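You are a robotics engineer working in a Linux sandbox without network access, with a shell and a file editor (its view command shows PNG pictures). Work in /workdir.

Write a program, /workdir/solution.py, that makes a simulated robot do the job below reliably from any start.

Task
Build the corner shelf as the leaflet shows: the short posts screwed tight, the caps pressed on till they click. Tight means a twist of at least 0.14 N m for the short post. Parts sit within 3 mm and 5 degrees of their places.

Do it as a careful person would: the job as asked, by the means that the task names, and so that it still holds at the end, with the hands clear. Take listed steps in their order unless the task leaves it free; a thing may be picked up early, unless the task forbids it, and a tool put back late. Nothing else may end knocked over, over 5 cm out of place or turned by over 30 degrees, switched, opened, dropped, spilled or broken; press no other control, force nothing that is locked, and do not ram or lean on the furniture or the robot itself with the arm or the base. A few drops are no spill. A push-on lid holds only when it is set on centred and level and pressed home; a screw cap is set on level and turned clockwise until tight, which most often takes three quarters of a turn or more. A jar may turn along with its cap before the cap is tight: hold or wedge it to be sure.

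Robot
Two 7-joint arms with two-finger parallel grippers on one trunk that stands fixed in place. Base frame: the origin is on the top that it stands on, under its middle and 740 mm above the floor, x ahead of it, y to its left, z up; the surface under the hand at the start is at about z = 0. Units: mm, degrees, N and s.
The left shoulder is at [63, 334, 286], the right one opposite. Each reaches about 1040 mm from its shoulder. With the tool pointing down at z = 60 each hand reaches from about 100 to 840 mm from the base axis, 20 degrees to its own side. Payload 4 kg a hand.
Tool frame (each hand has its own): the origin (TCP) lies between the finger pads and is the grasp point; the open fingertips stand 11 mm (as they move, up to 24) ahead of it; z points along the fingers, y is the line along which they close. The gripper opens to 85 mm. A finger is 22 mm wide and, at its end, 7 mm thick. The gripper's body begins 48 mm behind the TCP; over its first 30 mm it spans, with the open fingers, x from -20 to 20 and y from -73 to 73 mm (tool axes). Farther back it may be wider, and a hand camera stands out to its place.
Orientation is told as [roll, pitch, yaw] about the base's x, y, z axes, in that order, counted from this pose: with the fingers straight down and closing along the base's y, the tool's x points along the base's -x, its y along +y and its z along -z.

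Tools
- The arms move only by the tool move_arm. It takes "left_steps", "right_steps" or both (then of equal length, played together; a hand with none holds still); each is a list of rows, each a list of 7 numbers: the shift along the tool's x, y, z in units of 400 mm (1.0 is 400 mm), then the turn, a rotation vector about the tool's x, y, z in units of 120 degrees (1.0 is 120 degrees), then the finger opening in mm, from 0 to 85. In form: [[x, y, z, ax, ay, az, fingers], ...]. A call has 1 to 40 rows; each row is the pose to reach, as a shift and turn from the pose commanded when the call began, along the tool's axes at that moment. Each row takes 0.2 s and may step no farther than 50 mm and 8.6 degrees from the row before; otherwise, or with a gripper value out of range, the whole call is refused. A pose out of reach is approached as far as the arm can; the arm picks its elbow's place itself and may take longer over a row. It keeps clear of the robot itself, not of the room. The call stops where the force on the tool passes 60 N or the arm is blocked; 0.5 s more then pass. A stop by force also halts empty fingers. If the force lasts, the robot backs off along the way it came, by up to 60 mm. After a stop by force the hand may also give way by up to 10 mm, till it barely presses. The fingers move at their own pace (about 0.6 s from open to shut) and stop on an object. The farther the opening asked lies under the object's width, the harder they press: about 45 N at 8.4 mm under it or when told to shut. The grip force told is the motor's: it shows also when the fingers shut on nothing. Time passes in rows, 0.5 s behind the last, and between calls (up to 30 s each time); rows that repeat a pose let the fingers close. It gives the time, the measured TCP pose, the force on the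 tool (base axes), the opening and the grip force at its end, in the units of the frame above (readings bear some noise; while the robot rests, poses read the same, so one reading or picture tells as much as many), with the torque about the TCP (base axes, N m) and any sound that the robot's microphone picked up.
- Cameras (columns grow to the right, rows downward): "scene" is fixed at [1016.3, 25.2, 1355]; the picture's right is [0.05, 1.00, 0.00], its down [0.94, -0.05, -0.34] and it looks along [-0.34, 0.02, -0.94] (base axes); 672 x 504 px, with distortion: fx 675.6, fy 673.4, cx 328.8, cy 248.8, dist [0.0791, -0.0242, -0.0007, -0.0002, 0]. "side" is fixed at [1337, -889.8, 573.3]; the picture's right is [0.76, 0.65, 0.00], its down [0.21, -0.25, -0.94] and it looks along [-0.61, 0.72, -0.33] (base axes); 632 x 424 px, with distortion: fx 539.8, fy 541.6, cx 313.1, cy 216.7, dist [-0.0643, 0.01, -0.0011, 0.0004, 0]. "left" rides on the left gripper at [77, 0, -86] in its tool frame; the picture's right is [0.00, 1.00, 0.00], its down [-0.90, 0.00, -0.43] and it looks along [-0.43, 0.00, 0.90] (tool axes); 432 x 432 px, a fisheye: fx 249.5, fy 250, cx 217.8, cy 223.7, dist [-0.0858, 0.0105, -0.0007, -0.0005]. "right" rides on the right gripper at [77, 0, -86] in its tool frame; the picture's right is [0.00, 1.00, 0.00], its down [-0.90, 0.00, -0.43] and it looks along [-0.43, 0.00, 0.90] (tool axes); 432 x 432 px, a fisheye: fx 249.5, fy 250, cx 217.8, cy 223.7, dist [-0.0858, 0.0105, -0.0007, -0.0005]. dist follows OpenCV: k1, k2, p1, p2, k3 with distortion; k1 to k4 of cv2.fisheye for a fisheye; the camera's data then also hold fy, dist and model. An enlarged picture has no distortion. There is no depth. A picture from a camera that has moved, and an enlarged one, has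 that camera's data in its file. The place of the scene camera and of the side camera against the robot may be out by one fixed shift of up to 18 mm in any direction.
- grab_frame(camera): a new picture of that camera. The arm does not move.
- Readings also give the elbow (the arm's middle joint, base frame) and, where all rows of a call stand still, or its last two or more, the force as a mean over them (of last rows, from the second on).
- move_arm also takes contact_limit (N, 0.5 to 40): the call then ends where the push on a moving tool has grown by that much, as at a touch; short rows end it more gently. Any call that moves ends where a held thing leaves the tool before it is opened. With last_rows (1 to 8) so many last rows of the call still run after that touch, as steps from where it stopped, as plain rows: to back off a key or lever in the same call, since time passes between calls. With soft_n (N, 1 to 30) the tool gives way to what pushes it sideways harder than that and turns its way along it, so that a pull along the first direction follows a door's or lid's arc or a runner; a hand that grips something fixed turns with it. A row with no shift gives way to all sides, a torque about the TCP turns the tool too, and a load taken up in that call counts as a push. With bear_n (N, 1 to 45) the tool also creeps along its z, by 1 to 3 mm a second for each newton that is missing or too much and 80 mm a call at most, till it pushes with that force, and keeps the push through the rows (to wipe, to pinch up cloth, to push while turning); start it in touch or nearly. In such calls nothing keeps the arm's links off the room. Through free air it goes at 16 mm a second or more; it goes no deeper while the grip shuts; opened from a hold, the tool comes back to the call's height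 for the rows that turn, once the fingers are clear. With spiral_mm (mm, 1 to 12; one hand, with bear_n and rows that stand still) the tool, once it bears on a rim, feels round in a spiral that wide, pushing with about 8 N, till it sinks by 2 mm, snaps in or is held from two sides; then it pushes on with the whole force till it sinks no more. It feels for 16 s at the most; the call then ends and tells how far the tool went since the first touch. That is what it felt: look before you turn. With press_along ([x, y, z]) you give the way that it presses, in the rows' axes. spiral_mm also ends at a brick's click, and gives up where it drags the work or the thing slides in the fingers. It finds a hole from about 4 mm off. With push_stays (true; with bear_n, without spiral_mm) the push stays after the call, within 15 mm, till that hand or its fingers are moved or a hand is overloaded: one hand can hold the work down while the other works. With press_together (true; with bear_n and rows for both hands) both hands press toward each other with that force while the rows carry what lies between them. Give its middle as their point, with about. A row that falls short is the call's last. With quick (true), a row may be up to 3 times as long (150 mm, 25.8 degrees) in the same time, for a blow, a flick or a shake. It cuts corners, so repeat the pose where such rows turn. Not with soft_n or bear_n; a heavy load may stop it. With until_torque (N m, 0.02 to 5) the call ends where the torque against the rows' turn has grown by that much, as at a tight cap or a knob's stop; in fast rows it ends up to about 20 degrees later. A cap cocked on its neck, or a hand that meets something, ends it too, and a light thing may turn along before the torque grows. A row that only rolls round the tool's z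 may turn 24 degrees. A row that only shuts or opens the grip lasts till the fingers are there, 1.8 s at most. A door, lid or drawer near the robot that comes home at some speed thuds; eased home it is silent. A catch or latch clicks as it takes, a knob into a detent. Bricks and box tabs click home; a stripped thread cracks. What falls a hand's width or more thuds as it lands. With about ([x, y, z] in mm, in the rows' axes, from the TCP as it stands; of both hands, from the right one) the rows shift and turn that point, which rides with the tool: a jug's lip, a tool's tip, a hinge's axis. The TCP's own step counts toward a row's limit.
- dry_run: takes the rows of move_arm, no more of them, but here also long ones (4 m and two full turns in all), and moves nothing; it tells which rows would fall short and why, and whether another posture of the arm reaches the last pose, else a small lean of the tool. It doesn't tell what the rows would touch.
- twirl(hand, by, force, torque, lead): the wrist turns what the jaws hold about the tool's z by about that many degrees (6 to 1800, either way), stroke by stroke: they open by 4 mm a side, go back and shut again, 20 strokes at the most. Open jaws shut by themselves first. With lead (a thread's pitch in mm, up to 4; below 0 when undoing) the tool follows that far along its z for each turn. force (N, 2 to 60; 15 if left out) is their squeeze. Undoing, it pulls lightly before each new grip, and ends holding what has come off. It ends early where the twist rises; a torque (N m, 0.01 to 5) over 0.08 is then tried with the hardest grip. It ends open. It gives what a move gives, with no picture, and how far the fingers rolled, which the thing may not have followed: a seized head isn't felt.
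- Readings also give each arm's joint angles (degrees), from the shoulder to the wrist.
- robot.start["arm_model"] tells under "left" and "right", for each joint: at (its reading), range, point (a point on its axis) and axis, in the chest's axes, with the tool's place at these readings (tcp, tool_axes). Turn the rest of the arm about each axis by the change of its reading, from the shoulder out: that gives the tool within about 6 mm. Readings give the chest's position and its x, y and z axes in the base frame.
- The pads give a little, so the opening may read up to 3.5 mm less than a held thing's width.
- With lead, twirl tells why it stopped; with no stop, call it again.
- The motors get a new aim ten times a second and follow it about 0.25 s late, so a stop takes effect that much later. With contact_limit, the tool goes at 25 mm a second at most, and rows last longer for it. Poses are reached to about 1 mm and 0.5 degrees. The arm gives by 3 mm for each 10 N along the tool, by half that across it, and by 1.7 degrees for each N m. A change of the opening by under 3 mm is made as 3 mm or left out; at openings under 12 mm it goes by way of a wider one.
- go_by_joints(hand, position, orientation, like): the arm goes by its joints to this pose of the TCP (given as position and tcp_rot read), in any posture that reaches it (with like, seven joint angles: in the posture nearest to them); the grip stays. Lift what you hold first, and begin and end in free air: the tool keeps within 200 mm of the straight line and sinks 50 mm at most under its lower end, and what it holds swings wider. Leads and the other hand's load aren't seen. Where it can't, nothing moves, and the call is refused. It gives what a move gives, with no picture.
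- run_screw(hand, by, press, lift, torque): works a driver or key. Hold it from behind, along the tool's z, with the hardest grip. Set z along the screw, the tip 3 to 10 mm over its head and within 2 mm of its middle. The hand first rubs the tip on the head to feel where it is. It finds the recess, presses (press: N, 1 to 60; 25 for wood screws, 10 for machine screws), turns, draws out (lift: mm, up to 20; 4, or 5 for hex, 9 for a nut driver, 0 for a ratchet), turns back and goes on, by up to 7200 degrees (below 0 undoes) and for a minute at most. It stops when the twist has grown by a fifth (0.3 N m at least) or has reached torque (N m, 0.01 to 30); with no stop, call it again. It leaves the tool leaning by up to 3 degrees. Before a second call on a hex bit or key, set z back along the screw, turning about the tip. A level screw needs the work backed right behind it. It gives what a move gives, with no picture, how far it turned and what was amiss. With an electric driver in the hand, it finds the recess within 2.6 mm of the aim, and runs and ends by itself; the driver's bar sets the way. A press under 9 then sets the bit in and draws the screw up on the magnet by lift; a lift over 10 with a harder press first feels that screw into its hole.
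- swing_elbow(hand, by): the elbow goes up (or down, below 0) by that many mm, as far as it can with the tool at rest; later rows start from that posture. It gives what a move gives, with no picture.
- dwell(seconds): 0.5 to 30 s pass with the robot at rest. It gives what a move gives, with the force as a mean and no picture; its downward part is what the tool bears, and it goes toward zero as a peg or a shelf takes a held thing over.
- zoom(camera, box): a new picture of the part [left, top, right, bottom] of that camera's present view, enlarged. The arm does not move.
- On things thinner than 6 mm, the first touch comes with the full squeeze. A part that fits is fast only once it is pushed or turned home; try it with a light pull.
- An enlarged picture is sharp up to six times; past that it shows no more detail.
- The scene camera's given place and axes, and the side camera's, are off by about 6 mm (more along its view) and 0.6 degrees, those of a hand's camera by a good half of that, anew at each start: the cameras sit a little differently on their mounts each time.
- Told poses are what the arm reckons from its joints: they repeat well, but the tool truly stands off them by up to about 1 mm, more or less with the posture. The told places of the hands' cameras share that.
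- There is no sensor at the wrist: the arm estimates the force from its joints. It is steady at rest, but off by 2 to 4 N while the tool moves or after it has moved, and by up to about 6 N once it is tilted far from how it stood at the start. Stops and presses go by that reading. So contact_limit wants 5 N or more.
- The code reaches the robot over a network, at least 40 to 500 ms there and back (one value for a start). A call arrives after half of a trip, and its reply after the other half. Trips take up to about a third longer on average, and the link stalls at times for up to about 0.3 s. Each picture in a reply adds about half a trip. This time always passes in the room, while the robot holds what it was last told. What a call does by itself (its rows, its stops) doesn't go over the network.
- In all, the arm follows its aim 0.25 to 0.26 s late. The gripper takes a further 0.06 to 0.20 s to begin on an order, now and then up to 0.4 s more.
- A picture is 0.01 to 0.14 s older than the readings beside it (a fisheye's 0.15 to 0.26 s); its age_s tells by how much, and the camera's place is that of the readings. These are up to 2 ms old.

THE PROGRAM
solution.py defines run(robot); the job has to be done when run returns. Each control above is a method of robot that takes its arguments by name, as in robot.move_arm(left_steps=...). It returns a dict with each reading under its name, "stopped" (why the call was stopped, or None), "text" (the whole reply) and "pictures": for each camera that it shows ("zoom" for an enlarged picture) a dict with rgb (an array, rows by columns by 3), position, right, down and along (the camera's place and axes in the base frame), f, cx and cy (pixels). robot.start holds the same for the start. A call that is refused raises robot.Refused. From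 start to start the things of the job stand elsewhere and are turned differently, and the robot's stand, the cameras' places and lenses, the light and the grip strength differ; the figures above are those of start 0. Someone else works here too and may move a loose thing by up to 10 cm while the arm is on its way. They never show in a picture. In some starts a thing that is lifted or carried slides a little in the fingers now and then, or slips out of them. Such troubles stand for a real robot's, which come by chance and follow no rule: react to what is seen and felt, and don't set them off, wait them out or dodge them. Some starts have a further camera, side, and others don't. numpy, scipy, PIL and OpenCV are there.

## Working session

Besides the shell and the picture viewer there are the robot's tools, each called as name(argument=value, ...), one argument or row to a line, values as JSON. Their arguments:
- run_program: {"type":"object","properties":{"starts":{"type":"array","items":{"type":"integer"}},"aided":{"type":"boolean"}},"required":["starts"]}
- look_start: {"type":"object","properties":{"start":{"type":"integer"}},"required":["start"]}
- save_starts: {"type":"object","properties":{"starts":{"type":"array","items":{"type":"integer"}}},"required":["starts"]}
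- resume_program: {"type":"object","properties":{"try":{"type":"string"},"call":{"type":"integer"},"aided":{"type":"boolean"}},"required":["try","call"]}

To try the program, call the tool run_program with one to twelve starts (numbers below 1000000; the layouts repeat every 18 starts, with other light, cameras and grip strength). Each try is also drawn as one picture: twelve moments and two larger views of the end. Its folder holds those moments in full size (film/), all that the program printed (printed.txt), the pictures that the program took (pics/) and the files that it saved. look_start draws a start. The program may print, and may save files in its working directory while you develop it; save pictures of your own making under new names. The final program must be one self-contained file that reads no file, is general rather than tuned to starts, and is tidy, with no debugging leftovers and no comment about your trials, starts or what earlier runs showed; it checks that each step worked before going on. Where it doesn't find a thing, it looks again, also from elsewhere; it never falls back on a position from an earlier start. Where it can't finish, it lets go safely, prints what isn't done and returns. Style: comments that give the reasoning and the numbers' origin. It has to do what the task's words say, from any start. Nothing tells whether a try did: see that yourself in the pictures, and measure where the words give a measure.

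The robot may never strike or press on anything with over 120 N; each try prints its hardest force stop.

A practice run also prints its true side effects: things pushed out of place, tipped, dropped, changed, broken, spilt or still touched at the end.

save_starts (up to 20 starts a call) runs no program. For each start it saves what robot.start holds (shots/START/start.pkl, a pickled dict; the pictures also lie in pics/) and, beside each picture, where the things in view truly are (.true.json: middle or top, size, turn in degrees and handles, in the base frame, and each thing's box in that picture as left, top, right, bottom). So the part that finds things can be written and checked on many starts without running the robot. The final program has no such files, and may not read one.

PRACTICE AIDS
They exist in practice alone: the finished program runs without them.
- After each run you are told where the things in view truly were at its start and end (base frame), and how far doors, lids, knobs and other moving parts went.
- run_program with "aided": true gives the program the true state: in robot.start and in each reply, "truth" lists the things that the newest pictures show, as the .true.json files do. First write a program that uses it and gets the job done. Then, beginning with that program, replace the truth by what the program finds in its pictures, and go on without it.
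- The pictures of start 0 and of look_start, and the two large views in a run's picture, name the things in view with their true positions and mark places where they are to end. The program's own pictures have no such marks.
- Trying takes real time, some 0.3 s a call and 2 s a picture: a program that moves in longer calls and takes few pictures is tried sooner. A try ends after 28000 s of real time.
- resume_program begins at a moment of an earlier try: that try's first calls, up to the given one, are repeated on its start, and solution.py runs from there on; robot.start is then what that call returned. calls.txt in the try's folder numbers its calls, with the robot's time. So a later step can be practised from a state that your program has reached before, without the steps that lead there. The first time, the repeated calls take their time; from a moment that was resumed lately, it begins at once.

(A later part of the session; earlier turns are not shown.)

```bash
cd /workdir/dev && ls -la && wc -l b_motion.py c_shapes.py d_vision.py d2_spot.py e_room.py f_eyes.py g_job.py h_build.py z_debug.py && cat b_motion.py
```

```text
total 212
drwxr-xr-x 2 agent agent  4096 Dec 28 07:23 .
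drwxr-xr-x 7 agent agent  4096 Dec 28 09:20 ..
-rw-r--r-- 1 agent agent 11108 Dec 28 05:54 b_motion.py
-rw-r--r-- 1 agent agent  8483 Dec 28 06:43 c_shapes.py
-rw-r--r-- 1 agent agent  1855 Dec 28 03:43 cap_util.py
-rw-r--r-- 1 agent agent  3589 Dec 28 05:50 d2_spot.py
-rw-r--r-- 1 agent agent 11080 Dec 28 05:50 d_vision.py
-rw-r--r-- 1 agent agent  3394 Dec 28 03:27 dims.py
-rw-r--r-- 1 agent agent 12139 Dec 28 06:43 e_room.py
-rw-r--r-- 1 agent agent  6854 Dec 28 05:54 f_eyes.py
-rw-r--r-- 1 agent agent 18708 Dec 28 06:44 g_job.py
-rw-r--r-- 1 agent agent 14134 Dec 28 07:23 h_build.py
-rw-r--r-- 1 agent agent   915 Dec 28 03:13 kin_test.py
-rw-r--r-- 1 agent agent  5246 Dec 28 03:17 meas.py
-rw-r--r-- 1 agent agent  1851 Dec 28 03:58 off.py
-rw-r--r-- 1 agent agent  1195 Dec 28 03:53 off2.py
-rw-r--r-- 1 agent agent   930 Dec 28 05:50 offs.py
-rw-r--r-- 1 agent agent   437 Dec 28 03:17 showshots.py
-rw-r--r-- 1 agent agent  1087 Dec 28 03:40 t_col.py
-rw-r--r-- 1 agent agent  1233 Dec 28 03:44 t_grip.py
-rw-r--r-- 1 agent agent  1149 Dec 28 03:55 t_rec.py
-rw-r--r-- 1 agent agent  1027 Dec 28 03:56 t_show.py
-rw-r--r-- 1 agent agent  1315 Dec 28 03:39 t_spot.py
-rw-r--r-- 1 agent agent  1888 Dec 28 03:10 x0.py
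-rw-r--r-- 1 agent agent  1707 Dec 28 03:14 x1.py
-rw-r--r-- 1 agent agent   258 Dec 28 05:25 x10.py
-rw-r--r-- 1 agent agent  1887 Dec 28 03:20 x2.py
-rw-r--r-- 1 agent agent  1733 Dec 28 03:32 x3.py
-rw-r--r-- 1 agent agent   818 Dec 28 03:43 x4.py
-rw-r--r-- 1 agent agent  2211 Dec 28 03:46 x5.py
-rw-r--r-- 1 agent agent   797 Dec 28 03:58 x6.py
-rw-r--r-- 1 agent agent   976 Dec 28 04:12 x7.py
-rw-r--r-- 1 agent agent   628 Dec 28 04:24 x8.py
-rw-r--r-- 1 agent agent   384 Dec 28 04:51 x9.py
-rw-r--r-- 1 agent agent  7253 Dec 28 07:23 z_debug.py
  287 b_motion.py
  173 c_shapes.py
  221 d_vision.py
   62 d2_spot.py
  226 e_room.py
  129 f_eyes.py
  341 g_job.py
  300 h_build.py
  131 z_debug.py
 1870 total
import contextlib
import copy
import functools
import itertools

import cv2
import numpy as np
from scipy import ndimage
from scipy.spatial.transform import Rotation

X, Y, Z = np.eye(3)
DOWN = np.diag([-1.0, 1.0, -1.0])      # tool axes at roll = pitch = yaw = 0
WRIST, REACH = 310.0, 715.0            # TCP to wrist centre, and shoulder to wrist centre at most


def vec(*numbers):
    return np.array(numbers, float)


def unit(v):
    return v / np.linalg.norm(v, axis=-1, keepdims=True)


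def norm(v):
    return float(np.linalg.norm(v))


def turn(rotvec_degrees):
    """Rotation matrix of a rotation vector given in degrees."""
    return cv2.Rodrigues(np.radians(np.asarray(rotvec_degrees, float)))[0]


def rotvec(R):
    return Rotation.from_matrix(R).as_rotvec(degrees=True)


def angle(a, b):
    return float(np.degrees(np.arccos(np.clip(unit(a) @ unit(b), -1, 1))))


def swing(a, b):
    """The smallest rotation that takes direction a to direction b."""
    axis = np.cross(a, b)
    if norm(axis) < 1e-9:
        axis = np.cross(a, X if abs(a[0]) < 0.9 else Y)
    return turn(unit(axis) * angle(a, b))


def heading(degrees):
    return vec(np.cos(np.radians(degrees)), np.sin(np.radians(degrees)), 0)


def bearing(v):
    return float(np.degrees(np.arctan2(v[1], v[0])))


def wrap(degrees):
    return (degrees + 180) % 360 - 180


def down(camera_side, lean=0.0):
    """Tool pointing down, its camera towards the given heading, leaning that way by `lean`."""
    return turn(Z * (camera_side + 180)) @ DOWN @ turn(-Y * lean)


class Pose:
    def __init__(self, p=(0, 0, 0), R=np.eye(3)):
        self.p, self.R = np.array(p, float), np.array(R, float)

    def __matmul__(self, other):
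        return Pose(self.p + self.R @ other.p, self.R @ other.R)

    def __call__(self, points):
        return np.asarray(points, float) @ self.R.T + self.p

    def __add__(self, shift):
        return Pose(self.p + shift, self.R)

    def inv(self):
        return Pose(-self.R.T @ self.p, self.R.T)

    def nudged(self, d):
        """Shifted by d[:3] (mm) and turned by d[3:] (degrees), both in its own axes."""
        return self @ Pose(d[:3], turn(d[3:]))

    def towards(self, other, share):
        return Pose(self.p + share * (other.p - self.p),
                    self.R @ turn(share * rotvec(self.R.T @ other.R)))

    @property
    def axis(self):
        return self.R[:, 2]


def eased(length):
    """Shares of a way that is `length` rows long, slow at both ends so that nothing held is jolted."""
    pace = np.ones(int(length) + 2 if length > 1 else 1)
    pace[[0, -1]] = 0.5
    return np.cumsum(pace) / pace.sum()


def line(a, b, step=40.0):
    """Rows from pose a to pose b; a row may step 50 mm and 8.6 degrees."""
    return [a.towards(b, share) for share in eased(max(norm(b.p - a.p) / step, norm(rotvec(a.R.T @ b.R)) / 8))]


def glides(a, b):
    """Rows from a to b with the tool kept pointing downwards, turning either way round."""
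    leans = [rotvec(swing(-Z, pose.axis)) for pose in (a, b)]
    first, last = (bearing(turn(-lean) @ pose.R[:, 0]) for lean, pose in zip(leans, (a, b)))
    short = wrap(last - first)
    for spin in (short, short - np.copysign(360, short)):
        length = max(norm(b.p - a.p) / 40, (abs(spin) + norm(leans[1] - leans[0])) / 8)
        yield [Pose(a.p + share * (b.p - a.p), turn(leans[0] + share * (leans[1] - leans[0])) @ down(first + share * spin))
               for share in eased(length)]


class Chain:
    """Kinematics of one arm, from the model that the robot tells."""

    def __init__(self, model, chest):
        self.at = np.array(model["at"])
        self.low, self.high = np.array(model["range"]).T
        self.points = chest(model["point"])
        self.axes = unit(np.array(model["axis"]) @ chest.R.T)
        self.tool = chest @ Pose(model["tcp"], Rotation.from_matrix(np.array(model["tool_axes"]).T).as_matrix())

    def forward(self, q):
        T, points, axes = Pose(), [], []
        for point, axis, change in zip(self.points, self.axes, q - self.at):
            points.append(T(point))
            axes.append(T.R @ axis)
            R = turn(axis * change)
            T = T @ Pose(point - R @ point, R)
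        return T @ self.tool, np.array(points), np.array(axes)

    def solve(self, goal, q, free=(0, 1, 3, 4, 5, 6)):
        """Damped Newton steps on the free joints; None if they do not converge."""
        q, free = np.array(q, float), list(free)
        for _ in range(40):
            tool, points, axes = self.forward(q)
            miss = np.r_[(goal.p - tool.p) / 300, cv2.Rodrigues(goal.R @ tool.R.T)[0].ravel()]
            if norm(miss) < 2e-3:
                return q
            J = np.hstack([np.cross(axes, tool.p - points) / 300, axes]).T[:, free]
            step = J.T @ np.linalg.solve(J @ J.T + 1e-3 * np.eye(6), miss)
            q[free] += np.degrees(step * min(1, 0.6 / norm(step)))
        return None

    def margin(self, q):
        return float(np.minimum(q - self.low, self.high - q).min())

    def follows(self, poses, q):
        """Whether the joints stay in range along these poses."""
        for pose in poses:
            q = self.solve(pose, q)
            if q is None or self.margin(q) < 2:
                return False
        return True

    def postures(self, goal):
        """Elbow-up postures for a tool pose, the most upright elbow first."""
        wrist = goal.p - WRIST * goal.axis - self.points[0]
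        for swivel in (0, 25, -25, 50, -50):
            q = vec(bearing(wrist) * np.sign(self.axes[0][2]), 35, swivel, 80, 0, 65, 0)
            tool, _, axes = self.forward(q)
            twist = rotvec(goal.R @ (swing(tool.axis, goal.axis) @ tool.R).T)
            q[6] = twist @ goal.axis * np.sign(axes[6] @ tool.axis)
            q = self.solve(goal, q)
            if q is not None:
                yield wrap(q)


class Hand:
    """One arm. It remembers the commanded pose, because rows count from that."""

    def __init__(self, robot, name):
        self.robot, self.name, self.reply = robot, name, robot.start
        self.side = 1 if name == "left" else -1
        chest = Pose(self.reply["chest position"], np.array(self.reply["chest axes"]).T)
        self.chain = Chain(self.reply["arm_model"][name], chest)
        self.aim, self.opening = self.pose, 85.0
        self.camera = None
        self.plan, self.carried = None, None       # what it is carrying where, and that part's pose in the tool frame
        self.sounds = ""

    def reading(self, what):
        return np.array(self.reply[f"{self.name}_{what}"], float)

    @property
    def pose(self):
        return Pose(self.reading("position"),
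                    Rotation.from_euler("xyz", self.reading("tcp_rot"), degrees=True).as_matrix() @ DOWN)

    @property
    def width(self):
        return float(self.reading("grip_width"))

    @property
    def held(self):
        return self.plan and self.plan.part

    @property
    def joints(self):
        return self.reading("joint angles")

    def wrist(self, pose):
        """From the shoulder to the wrist's centre."""
        return pose.p - WRIST * pose.axis - self.chain.points[1]

    def posture(self, pose):
        """Joint angles for a pose, clear of the limits, of a straight wrist and of the other arm."""
        wrist = self.wrist(pose)
        if norm(wrist) > REACH or wrist[1] * self.side < -500:
            return None
        return next((q for q in self.chain.postures(pose) if self.chain.margin(q) > 10 and q[5] > 15), None)

    def drawn_in(self, pose):
        """The pose, moved level towards the shoulder if it is out of reach."""
        wrist = self.wrist(pose)
        spare = np.sqrt(max(REACH ** 2 - wrist[2] ** 2, 0)) / norm(wrist[:2])
        return pose + vec(*wrist[:2], 0) * min(spare - 1, 0)

    def rows(self, poses):
        back = self.aim.inv()
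        return [[float(v) for v in (*(r.p / 400), *(rotvec(r.R) / 120), self.opening)]
                for r in (back @ pose for pose in poses)]

    def play(self, poses, **options):
        """Runs rows through the poses; False if that ended early or elsewhere."""
        while poses:
            # A call takes 40 rows, and a row's rotation vector must stay short of half a turn.
            count = len(list(itertools.takewhile(lambda pose: norm(rotvec(self.aim.R.T @ pose.R)) < 170, poses[:40])))
            self.reply = self.robot.move_arm(**{f"{self.name}_steps": self.rows(poses[:count])}, **options)
            self.sounds += str(self.reply.get("heard", ""))
            self.aim, poses = poses[count - 1], poses[count:]
            # Poses are reached to about 1 mm. More means that the robot's own aim has moved: by a stop or a press.
            miss = self.aim.inv() @ self.pose
            if self.reply["stopped"] or norm(miss.p) > 3.5 or norm(rotvec(miss.R)) > 2.5:
                self.aim = self.pose
                return False
        return True

    def move(self, *goals, step=40.0, **options):
        return self.play([pose for a, b in zip((self.aim, *goals), goals) for pose in line(a, b, step)], **options)

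    def settle(self, goal):
        """Goes to a pose and makes up for the millimetre by which the arm falls short of its aim."""
        self.move(goal, step=10)
        for _ in range(2):
            miss = self.pose.inv() @ goal
            if norm(miss.p) > 0.4:
                self.move(self.aim @ miss)

    def feel(self, shift, limit=5.0):
        """Creeps along until the tool meets something; tells whether it did."""
        return not self.move(self.aim + shift, step=1.5, contact_limit=limit)

    def bear(self, force, **options):
        """Presses straight down for a second, however the tool leans."""
        self.play([self.aim] * 5, bear_n=force, press_along=(-self.aim.R[2]).tolist(), **options)

    def withdraw(self, shift):
        """Backs off. A press leaves the aim up to 35 mm deeper than the tool, so this may take two goes."""
        goal = self.pose + shift
        if not self.move(goal, step=15):
            self.move(goal, step=15)

    def twirl(self, by, torque):
        """Screws on; True once the twist has risen to the torque. The studs have a pitch of 1.25 mm."""
        self.reply = self.robot.twirl(hand=self.name, by=by, force=20, torque=torque, lead=1.25)
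        self.aim, self.opening = self.pose, self.width
        return "torque asked" in (self.reply["stopped"] or "")

    def grip(self, opening):
        self.opening = float(opening)
        self.play([self.aim])

    def rest(self, seconds=0.5):
        self.reply = self.robot.dwell(seconds=seconds)

    def jump(self, goal):
        """Goes by the joints, which also brings the elbow back up."""
        rpy, posture = Rotation.from_matrix(goal.R @ DOWN).as_euler("xyz", degrees=True), self.posture(goal)
        like = {} if posture is None else {"like": posture.tolist()}
        self.reply = self.robot.go_by_joints(hand=self.name, position=goal.p.tolist(), orientation=rpy.tolist(), **like)
        self.aim = self.pose if self.reply["stopped"] else goal
```

```bash
cd /workdir/dev && cat c_shapes.py d_vision.py
```

```text
# ---------------------------------------------------------------------------------------------
# Shapes. Sizes (mm) are measured on the kit's parts with the hand cameras.
# ---------------------------------------------------------------------------------------------

TIER_RADIUS, PLATE, LIP_TOP, LIP_THICK, LIP_LONG = 170.0, 9.0, 25.0, 5.0, 167.0
SEATS = np.array([[26.0, 26.0, PLATE], [141.0, 26.0, PLATE], [26.0, 141.0, PLATE]])   # holes or studs
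HOLE_RADIUS, STUD_HEIGHT = 6.8, 11.0
BOARD_TOP, TABLE_TOP = -8.0, -23.0     # heights from the bottom tier's underside: it has feet
BOARD = np.array([[-30.0, -315.0], [290.0, 485.0]])     # the kit board, from the same corner


def ring(radius, z, count=24, centre=(0, 0), span=None):
    a = np.radians(np.linspace(0, span or 360, count, endpoint=span is not None))
    return np.c_[centre[0] + radius * np.cos(a), centre[1] + radius * np.sin(a), np.full(count, z)]


def lathe(profile, centre=(0, 0)):
    return np.vstack([ring(radius, z, centre=centre) for z, radius in profile])


def corners(low, high):
    return np.array(list(itertools.product(*zip(low, high))), float)


def extruded(plan, z, bottom, top):
    """Signed distance to a prism, from the signed distance to its ground plan."""
    upright = np.maximum(bottom - z, z - top)
    return np.hypot(np.maximum(plan, 0), np.maximum(upright, 0)) + np.minimum(np.maximum(plan, upright), 0)


def to_box(points, low, high):
    out = np.maximum(np.subtract(low, points), points - high)
    return np.linalg.norm(np.maximum(out, 0), axis=1) + np.minimum(out.max(axis=1), 0)


def to_cylinder(points, radius, bottom, top, centre=(0, 0)):
    return extruded(np.hypot(*(points[:, :2] - centre).T) - radius, points[:, 2], bottom, top)


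def box_skin(low, high, spacing):
    """Points on the faces of a box."""
    ticks = [np.linspace(a, b, int(np.ceil((b - a) / spacing)) + 1) for a, b in zip(low, high)]
    grid = np.stack(np.meshgrid(*ticks), -1).reshape(-1, 3)
    return grid[to_box(grid, low, high) > -1e-6]


class Round:
    """A turned part: origin in the middle of its foot, z along its axis."""

    def __init__(self, name, tone, *profiles, faces=()):
        self.name, self.tone, self.profiles, self.faces = name, tone, profiles, faces
        self.pieces = [lathe(profile) for profile in profiles]
        self.radius = max(radius for _, radius in profiles[0])
        self.width = 2 * self.radius
        self.straight, self.body, self.height = profiles[0][1][0], profiles[0][-1][0], profiles[-1][-1][0]
        self.middle = Z * self.height / 2
        self.size = float(np.hypot(self.height / 2, self.radius))
        self.skin = np.vstack([ring(np.interp(z, *np.array(profile).T), z, 12) for profile in profiles
                               for z in np.linspace(profile[0][0], profile[-1][0], 2 + int((profile[-1][0] - profile[0][0]) / 6))])

    def distance(self, points):
        return np.min([to_cylinder(points, max(r for _, r in profile), profile[0][0], profile[-1][0])
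                       for profile in self.profiles], axis=0)

    def edges(self, eye, project):
        found = [(*outline(self.pieces, project, 1.5), self.tone)]
        for z, radius, facing, tone in self.faces:
            if unit(eye - Z * z)[2] * facing > 0.3:
                found.append((*outline([ring(radius, z)], project, 1.5), tone))
        return found


class Tier:
    """A quarter disc with a lip on both straight sides: origin under its square corner."""
    lips = [((0, 0, PLATE), (LIP_LONG, LIP_THICK, LIP_TOP)), ((0, 0, PLATE), (LIP_THICK, LIP_LONG, LIP_TOP))]
    middle, size, width = vec(72, 72, PLATE), 125.0, LIP_THICK

    def __init__(self, name, studded):
        self.name, self.studded = name, studded
        plate = [np.vstack([ring(TIER_RADIUS, z, 40, span=90), Z * z]) for z in (0, PLATE)]
        self.pieces = [np.vstack(plate)] + [corners(*lip) for lip in self.lips]
        grid = box_skin((0, 0, 0), (TIER_RADIUS, TIER_RADIUS, PLATE), 12)
        self.skin = np.vstack(plate + [grid[np.hypot(*grid.T[:2]) < TIER_RADIUS]] + [box_skin(*lip, 12) for lip in self.lips])

    def distance(self, points):
        x, y, z = points.T
        plan = np.maximum(np.hypot(np.maximum(x, 0), np.maximum(y, 0)) - TIER_RADIUS, -np.minimum(x, y))
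        found = [extruded(plan, z, 0, PLATE)] + [to_box(points, *lip) for lip in self.lips]
        if self.studded:
            found += [to_cylinder(points, 4, 0, PLATE + STUD_HEIGHT, seat[:2]) for seat in SEATS]
        return np.min(found, axis=0)

    def edges(self, eye, project):
        found = [(*outline(self.pieces, project, 5), "wood")]
        for seat in SEATS:
            if self.studded:
                stud = lathe([(PLATE, 4), (PLATE + STUD_HEIGHT - 2, 4), (PLATE + STUD_HEIGHT, 2.8)], seat)
                points, normals = outline([stud], project, 1.2)
                found.append((points, -normals, "wood"))
                continue
            # What one sees through a hole is bounded by its upper and its lower rim in turn.
            rims = [ring(HOLE_RADIUS, z, centre=seat) for z in (0, PLATE)]
            for rim, other in (rims, rims[::-1]):
                points, normals = outline([rim], project, 1.2)
                seen = within(project(other[hull(project(other))]), project(points))
                found.append((points[seen], -normals[seen], "wood"))
        return found


BOTTOM, HOLED = Tier("bottom tier", True), Tier("holed tier", False)
SHORT = Round("short post", "dark", [(0, 11.6), (70, 11.6)], [(70, 5.8), (92, 5.8), (95, 3.8)])
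LONG = Round("long post", "pale", [(0, 11.9), (95, 11.9)], [(95, 5.8), (110, 5.8), (113, 3.8)])
# A cap shows its flat top as a crease in the cone round it, or else the shade in its socket.
CAP = Round("cap", "dark", [(0, 13), (13.7, 13), (18, 8)], faces=[(18, 8, 1, "crease"), (0, 6.3, -1, "shade")])
# What each round part goes onto, as far as it stands out of the tier.
PEGS = {SHORT: Round("stud", "peg", [(0, 4), (9, 4), (STUD_HEIGHT, 2.8)]),
        LONG: Round("short post's spigot", "peg", [(0, 5.8), (13, 5.8), (16, 3.8)]),
        CAP: Round("long post's spigot", "peg", [(0, 5.8), (6, 5.8), (9, 3.8)])}
# How high each comes to rest on its peg before it is screwed or pressed home.
PROUD = {SHORT: 5.5, LONG: 0.5, CAP: 2.5}


class Block:
    """A box-shaped piece of the furniture."""

    def __init__(self, low, high):
        self.low, self.high = vec(*low), vec(*high)
        self.middle, self.size = (self.low + self.high) / 2, norm(self.high - self.low) / 2

    def distance(self, points):
        return to_box(points, self.low, self.high)


class Part:
    def __init__(self, kind, pose):
        self.kind, self.pose, self.built = kind, pose, False

    @property
    def middle(self):
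        return self.pose(self.kind.middle)

    @property
    def tilt(self):
        return angle(self.pose.axis, Z)


def fingertip(opening):
    """How far the tips stand ahead of the TCP: 11 mm when open, then on an arc of 57.5 mm."""
    return float(np.sqrt(57.5 ** 2 - (opening / 2 - 5.7) ** 2) - 33)


def gripper_boxes(opening):
    """Boxes that enclose the hand in its tool frame, each with a fitting spacing of test points."""
    half, tip = opening / 2, fingertip(opening)
    finger = [((-11, half, tip - 38), (11, half + 7.5, tip), 3.5),          # pad
              ((-8, half + 7, tip - 38), (8, half + 13.5, tip - 7), 4),     # its carrier
              ((-15, half, tip - 58), (15, half + 33, tip - 37), 7),        # joint behind it
              ((-20, 12, -60), (20, half + 16, tip - 50), 8),               # inner link
              ((-15, half + 16, -64), (15, half + 44, tip - 54), 9),        # outer link
              ((-15, 30, -92), (15, 70, -58), 10)]                          # knuckle
    mirrored = [((lo[0], -hi[1], lo[2]), (hi[0], -lo[1], hi[2]), step) for lo, hi, step in finger]
    return finger + mirrored + [((-20, -38, -85), (20, 38, -48), 10),       # palm
                                ((-62, -42, -150), (42, 42, -80), 15),      # body with its plug
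                                ((42, -22, -125), (100, 22, -74), 12),      # camera
                                ((-48, -48, -355), (48, 48, -150), 24),     # wrist
                                ((48, -48, -185), (85, 48, -150), 18)]      # the wrist's own housing


@functools.lru_cache(maxsize=None)
def gripper_skin(opening):
    return np.vstack([box_skin(*box) for box in gripper_boxes(opening)])


# ---------------------------------------------------------------------------------------------
# Vision: the outlines of the known shapes are fitted to the edges in enlarged pictures.
# ---------------------------------------------------------------------------------------------

def hull(pixels):
    return cv2.convexHull(pixels.astype(np.float32), returnPoints=False).ravel()


def within(polygon, pixels):
    side = unit(np.roll(polygon, -1, 0) - polygon)
    off = pixels[:, None] - polygon
    return (side[:, 0] * off[..., 1] - side[:, 1] * off[..., 0] > 0).all(axis=1)


def outline(pieces, project, spacing):
    """Points on the silhouette of convex pieces, and their outward normals in the picture."""
    rims = [piece[hull(project(piece))] for piece in pieces]
    points, normals = [], []
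    for rim in rims:
        loop = np.vstack([rim, rim[:1]])
        way = np.r_[0, np.cumsum(np.linalg.norm(np.diff(loop, axis=0), axis=1))]
        at = np.arange(spacing / 2, way[-1], spacing)
        k = np.searchsorted(way, at) - 1
        spots = loop[k] + (loop[k + 1] - loop[k]) * ((at - way[k]) / (way[k + 1] - way[k]))[:, None]
        outward = unit(np.diff(project(loop), axis=0))[k] @ [[0, -1], [1, 0]]
        free = np.ones(len(at), bool)
        for other in rims:
            if other is not rim:
                free &= ~within(project(other), project(spots) + 0.05 * outward)
        points.append(spots[free])
        normals.append(outward[free])
    return np.vstack(points), np.vstack(normals)


def camera_pose(picture):
    axes = np.array([picture["right"], picture["down"], picture["along"]]).T
    return Pose(picture["position"], Rotation.from_matrix(axes).as_matrix())


class Camera:
    """A camera's place on whatever carries it; `error` is found by calibration."""

    def __init__(self, picture, told):
        self.told, self.error = told, np.zeros(6)
        self.mat = None     # how the board's grey-blue mat looks to this camera
        self.lens = {key: value for key, value in picture.items() if key != "rgb"}
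        self.size = np.array(picture["rgb"].shape[1::-1])

    @property
    def mount(self):
        return self.told.nudged(self.error)

    def box(self, carrier, points):
        """The part of the camera's own (distorted) picture that holds the points."""
        lens = self.lens
        matrix = np.array([[lens["f"], 0, lens["cx"]], [0, lens.get("fy", lens["f"]), lens["cy"]], [0, 0, 1]])
        seen = (carrier @ self.mount).inv()(points)
        seen[:, 2] = np.maximum(seen[:, 2], 0.5 * np.hypot(*seen.T[:2]))
        model = cv2.fisheye if lens.get("model") == "fisheye" else cv2
        dist = np.array(lens.get("dist", np.zeros(4)), float)
        pixels = model.projectPoints(seen[None], np.zeros(3), np.zeros(3), matrix, dist)[0].reshape(-1, 2)
        # Past six times an enlarged picture gains nothing.
        half = np.clip(np.ptp(pixels, axis=0), self.size / 6, self.size) / 2
        middle = np.clip((pixels.min(0) + pixels.max(0)) / 2, half, self.size - half)
        return [int(round(v)) for v in (*(middle - half), *(middle + half))]


class View:
    """An enlarged (pinhole) picture. A fourth channel is 0 where the hand hides the scene."""

    def __init__(self, picture, camera, carrier, opening=None):
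        self.camera, self.carrier = camera, carrier
        self.f, self.centre = picture["f"], vec(picture["cx"], picture["cy"])
        rgb = cv2.GaussianBlur(picture["rgb"].astype(np.float32), (0, 0), 1.0)
        self.image = np.dstack([rgb, np.ones_like(rgb[..., 0])])
        if opening is not None:
            for low, high, _ in gripper_boxes(opening)[:13]:
                self.hide(carrier(corners(np.subtract(low, 1.5), np.add(high, 1.5))))

    @property
    def pose(self):
        return self.carrier @ self.camera.mount

    def pixels(self, seen):
        return seen[..., :2] / np.maximum(seen[..., 2:], 5) * self.f + self.centre

    def project(self, points):
        return self.pixels(self.pose.inv()(points))

    def hide(self, points):
        """Marks what a convex thing covers as unknown."""
        pixels = self.project(points)
        known = self.image[..., 3].copy()
        cv2.fillConvexPoly(known, pixels[hull(pixels)].astype(np.int32), 0)
        self.image[..., 3] = known

    def without(self, parts):
        """A copy in which these parts count as unknown, since they may hide others."""
        view = copy.copy(self)
        view.image = self.image.copy()
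        for part in parts:
            for piece in part.kind.pieces:
                view.hide(part.pose(piece))
        return view

    def sample(self, pixels):
        return cv2.remap(self.image, pixels.astype(np.float32), None, cv2.INTER_LINEAR, borderValue=0)


def ramp(value, low, high):
    return np.clip((value - low) / (high - low), 0, 1)


def contrast(tone, step, colour):
    """How well a change of colour from inside to outside suits the edge of a thing of this tone.
    Shares of the colour are used, which depend neither on the exposure nor on the colour cast.
    A shadow's edge changes the lightness but hardly the warmth, so warmth counts double."""
    share = step / (colour + 5)
    lighter, warmer = share.mean(axis=-1), share[..., 0] - share[..., 2]
    return {"dark": lambda: lighter + 2 * np.abs(warmer),
            "pale": lambda: np.maximum(-lighter, 0) + 2 * np.abs(warmer),
            "wood": lambda: -1.5 * warmer,
            "peg": lambda: 1.5 * warmer,
            "crease": lambda: 2 * np.abs(lighter),
            "shade": lambda: lighter}[tone]()


def shades(colour):
    """Lightness and warmth (red over blue), as logarithms."""
    log = np.log(colour[..., :3] + 5)
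    return np.stack([log.mean(axis=-1), log[..., 0] - log[..., 2]], -1)


def suits(tone, inside, outside, mat):
    """How well the colours at an edge suit a thing of this tone (0 to 1). Against the mat the dark parts
    are 0.15 to 0.5 darker, the pale ones 0.2 to 0.55 lighter, both 0.1 warmer; wood is 0.3 warmer or more.
    Next to wood the glossy parts mirror it, but still stay cooler than it."""
    if tone not in ("dark", "pale"):
        return 1.0
    (light, warm), (light_out, warm_out) = (np.moveaxis(shades(colour) - mat, -1, 0) for colour in (inside, outside))
    plain = ramp(light if tone == "pale" else -light, 0, 0.15) * ramp(warm, 0.3, 0.2)
    mirroring = ramp(light if tone == "pale" else light_out - light, 0, 0.15) * ramp(warm, 0.1, 0.2) * ramp(warm_out - warm, 0.05, 0.15)
    return np.maximum(plain, mirroring)


def match_edges(kind, pose, view, reach):
    """Looks up to `reach` mm to both sides of the expected outline. Gives, for each point of it
    that is in sight, the way to the edge (mm), the edge's strength (0 to 1) and how that way
    changes with the part's pose and with the camera's."""
    relative = view.pose.inv() @ pose
    scale = view.f / relative(kind.middle)[2]                      # pixels for each mm
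    pace = max(0.7, reach * scale / 30)
    gap = max(2, int(round(max(0.4, reach / 8) * scale / pace)))
    count = int(np.ceil(reach * scale / pace)) + 1
    ticks = np.arange(-count - gap, count + gap + 1) * pace
    found = []
    for points, normals, tone in kind.edges(relative.inv().p, lambda p: view.pixels(relative(p))):
        if not len(points):
            continue
        seen = relative(points)
        line = view.sample(view.pixels(seen)[:, None] + ticks[:, None] * normals[:, None])
        inner, outer = line[:, :-2 * gap], line[:, 2 * gap:]
        known = np.minimum(inner, outer)[..., 3] > 0.999
        step, colour = (outer - inner)[..., :3], (outer + inner)[:, 1:-1, :3] / 2
        # Neighbours are judged against the same colour, or the peak would lean to the dark side.
        before, here, after = (contrast(tone, step[:, k:step.shape[1] - 2 + k], colour) for k in range(3))
        way = ticks[gap + 1:-gap - 1] + pace * 0.5 * (before - after) / np.minimum(before - 2 * here + after, -1e-6)
        way = way * seen[:, 2:] / view.f
        peak = (here >= before) & (here > after) & known[:, :-2] & known[:, 2:]
        # Grain gives steps of about 0.04, a clear edge 0.2 or more.
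        quality = np.where(peak, np.tanh(np.maximum(here - 0.04, 0) / 0.15), 0)
        sides = (view.sample(view.pixels(seen)[:, None] + (ticks[gap + 1:-gap - 1, None] + off * scale) * normals[:, None]) for off in (-2, 2))
        quality = quality * suits(tone, *sides, view.camera.mat)
        best = np.arange(len(points)), (quality * np.exp(-np.minimum(way / reach, 5) ** 2)).argmax(axis=1)
        push = np.c_[normals, -(normals * seen[:, :2]).sum(axis=1) / seen[:, 2]]
        own = push @ relative.R
        rows = np.c_[np.where(quality[best] > 0, way[best], 0), quality[best],
                     own, np.radians(np.cross(points - kind.middle, own)), -push, -np.radians(np.cross(seen, push))]
        found.append(rows[known[:, count]])
    rows = np.vstack(found)
    return rows[:, 0], rows[:, 1], rows[:, 2:8], rows[:, 8:]


def shifted(kind, pose, change):
    """A pose changed in its own axes, the turn taken about the part's middle."""
    return pose @ Pose(kind.middle).nudged(change) @ Pose(-kind.middle)


def support(kind, pose, views):
    """The share of the visible outline that lies on an edge (to 0.5 mm or a pixel). It is a
    geometric mean over the pictures, since a wrong reading may well suit one of them."""
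    shares = []
    for view in views:
        slack = max(0.5, norm(view.pose.p - pose.p) / view.f)
        way, quality = match_edges(kind, pose, view, 2 * slack)[:2]
        if len(way) > 10 or isinstance(kind, Round):
            shares.append((quality * np.exp(-0.5 * (way / slack) ** 2)).sum() / max(len(way), 25))
    return float(np.prod(shares) ** (1 / len(shares))) if shares else 0.0


def fit(kind, pose, views, doubt=(20, 20, 20, 30, 30, 30), reaches=(6, 6, 4, 4, 2.5, 1.5, 1, 1), camera=None):
    """Robust Gauss-Newton fit of a pose. `doubt` is how far it may stray, in mm and degrees
    along its own axes. With `camera`, that camera's mounting error is solved for as well."""
    stiffness = 1 / np.r_[doubt, (4, 4, 4, 0.5, 0.5, 0.5)] ** 2
    strayed = np.r_[np.zeros(6), camera.error if camera else np.zeros(6)]
    size = 12 if camera else 6
    for reach in reaches:
        way, quality, by_pose, by_camera = (np.concatenate(column) for column in
                                            zip(*(match_edges(kind, pose, view, reach) for view in views)))
        J, change = np.c_[by_pose, by_camera][:, :size], np.zeros(size)
        for slack in (reach / 2, reach / 3, reach / 4):
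            weight = quality / (1 + ((way - J @ change) / slack) ** 2) ** 2 / max(reach, 1)
            change = np.linalg.solve(J.T @ (J * weight[:, None]) + np.diag(stiffness[:size]),
                                     J.T @ (weight * way) - (stiffness * strayed)[:size])
        pose = shifted(kind, pose, change[:6])
        strayed[:size] += change
        if camera:
            camera.error = strayed[6:].copy()
    return pose
```

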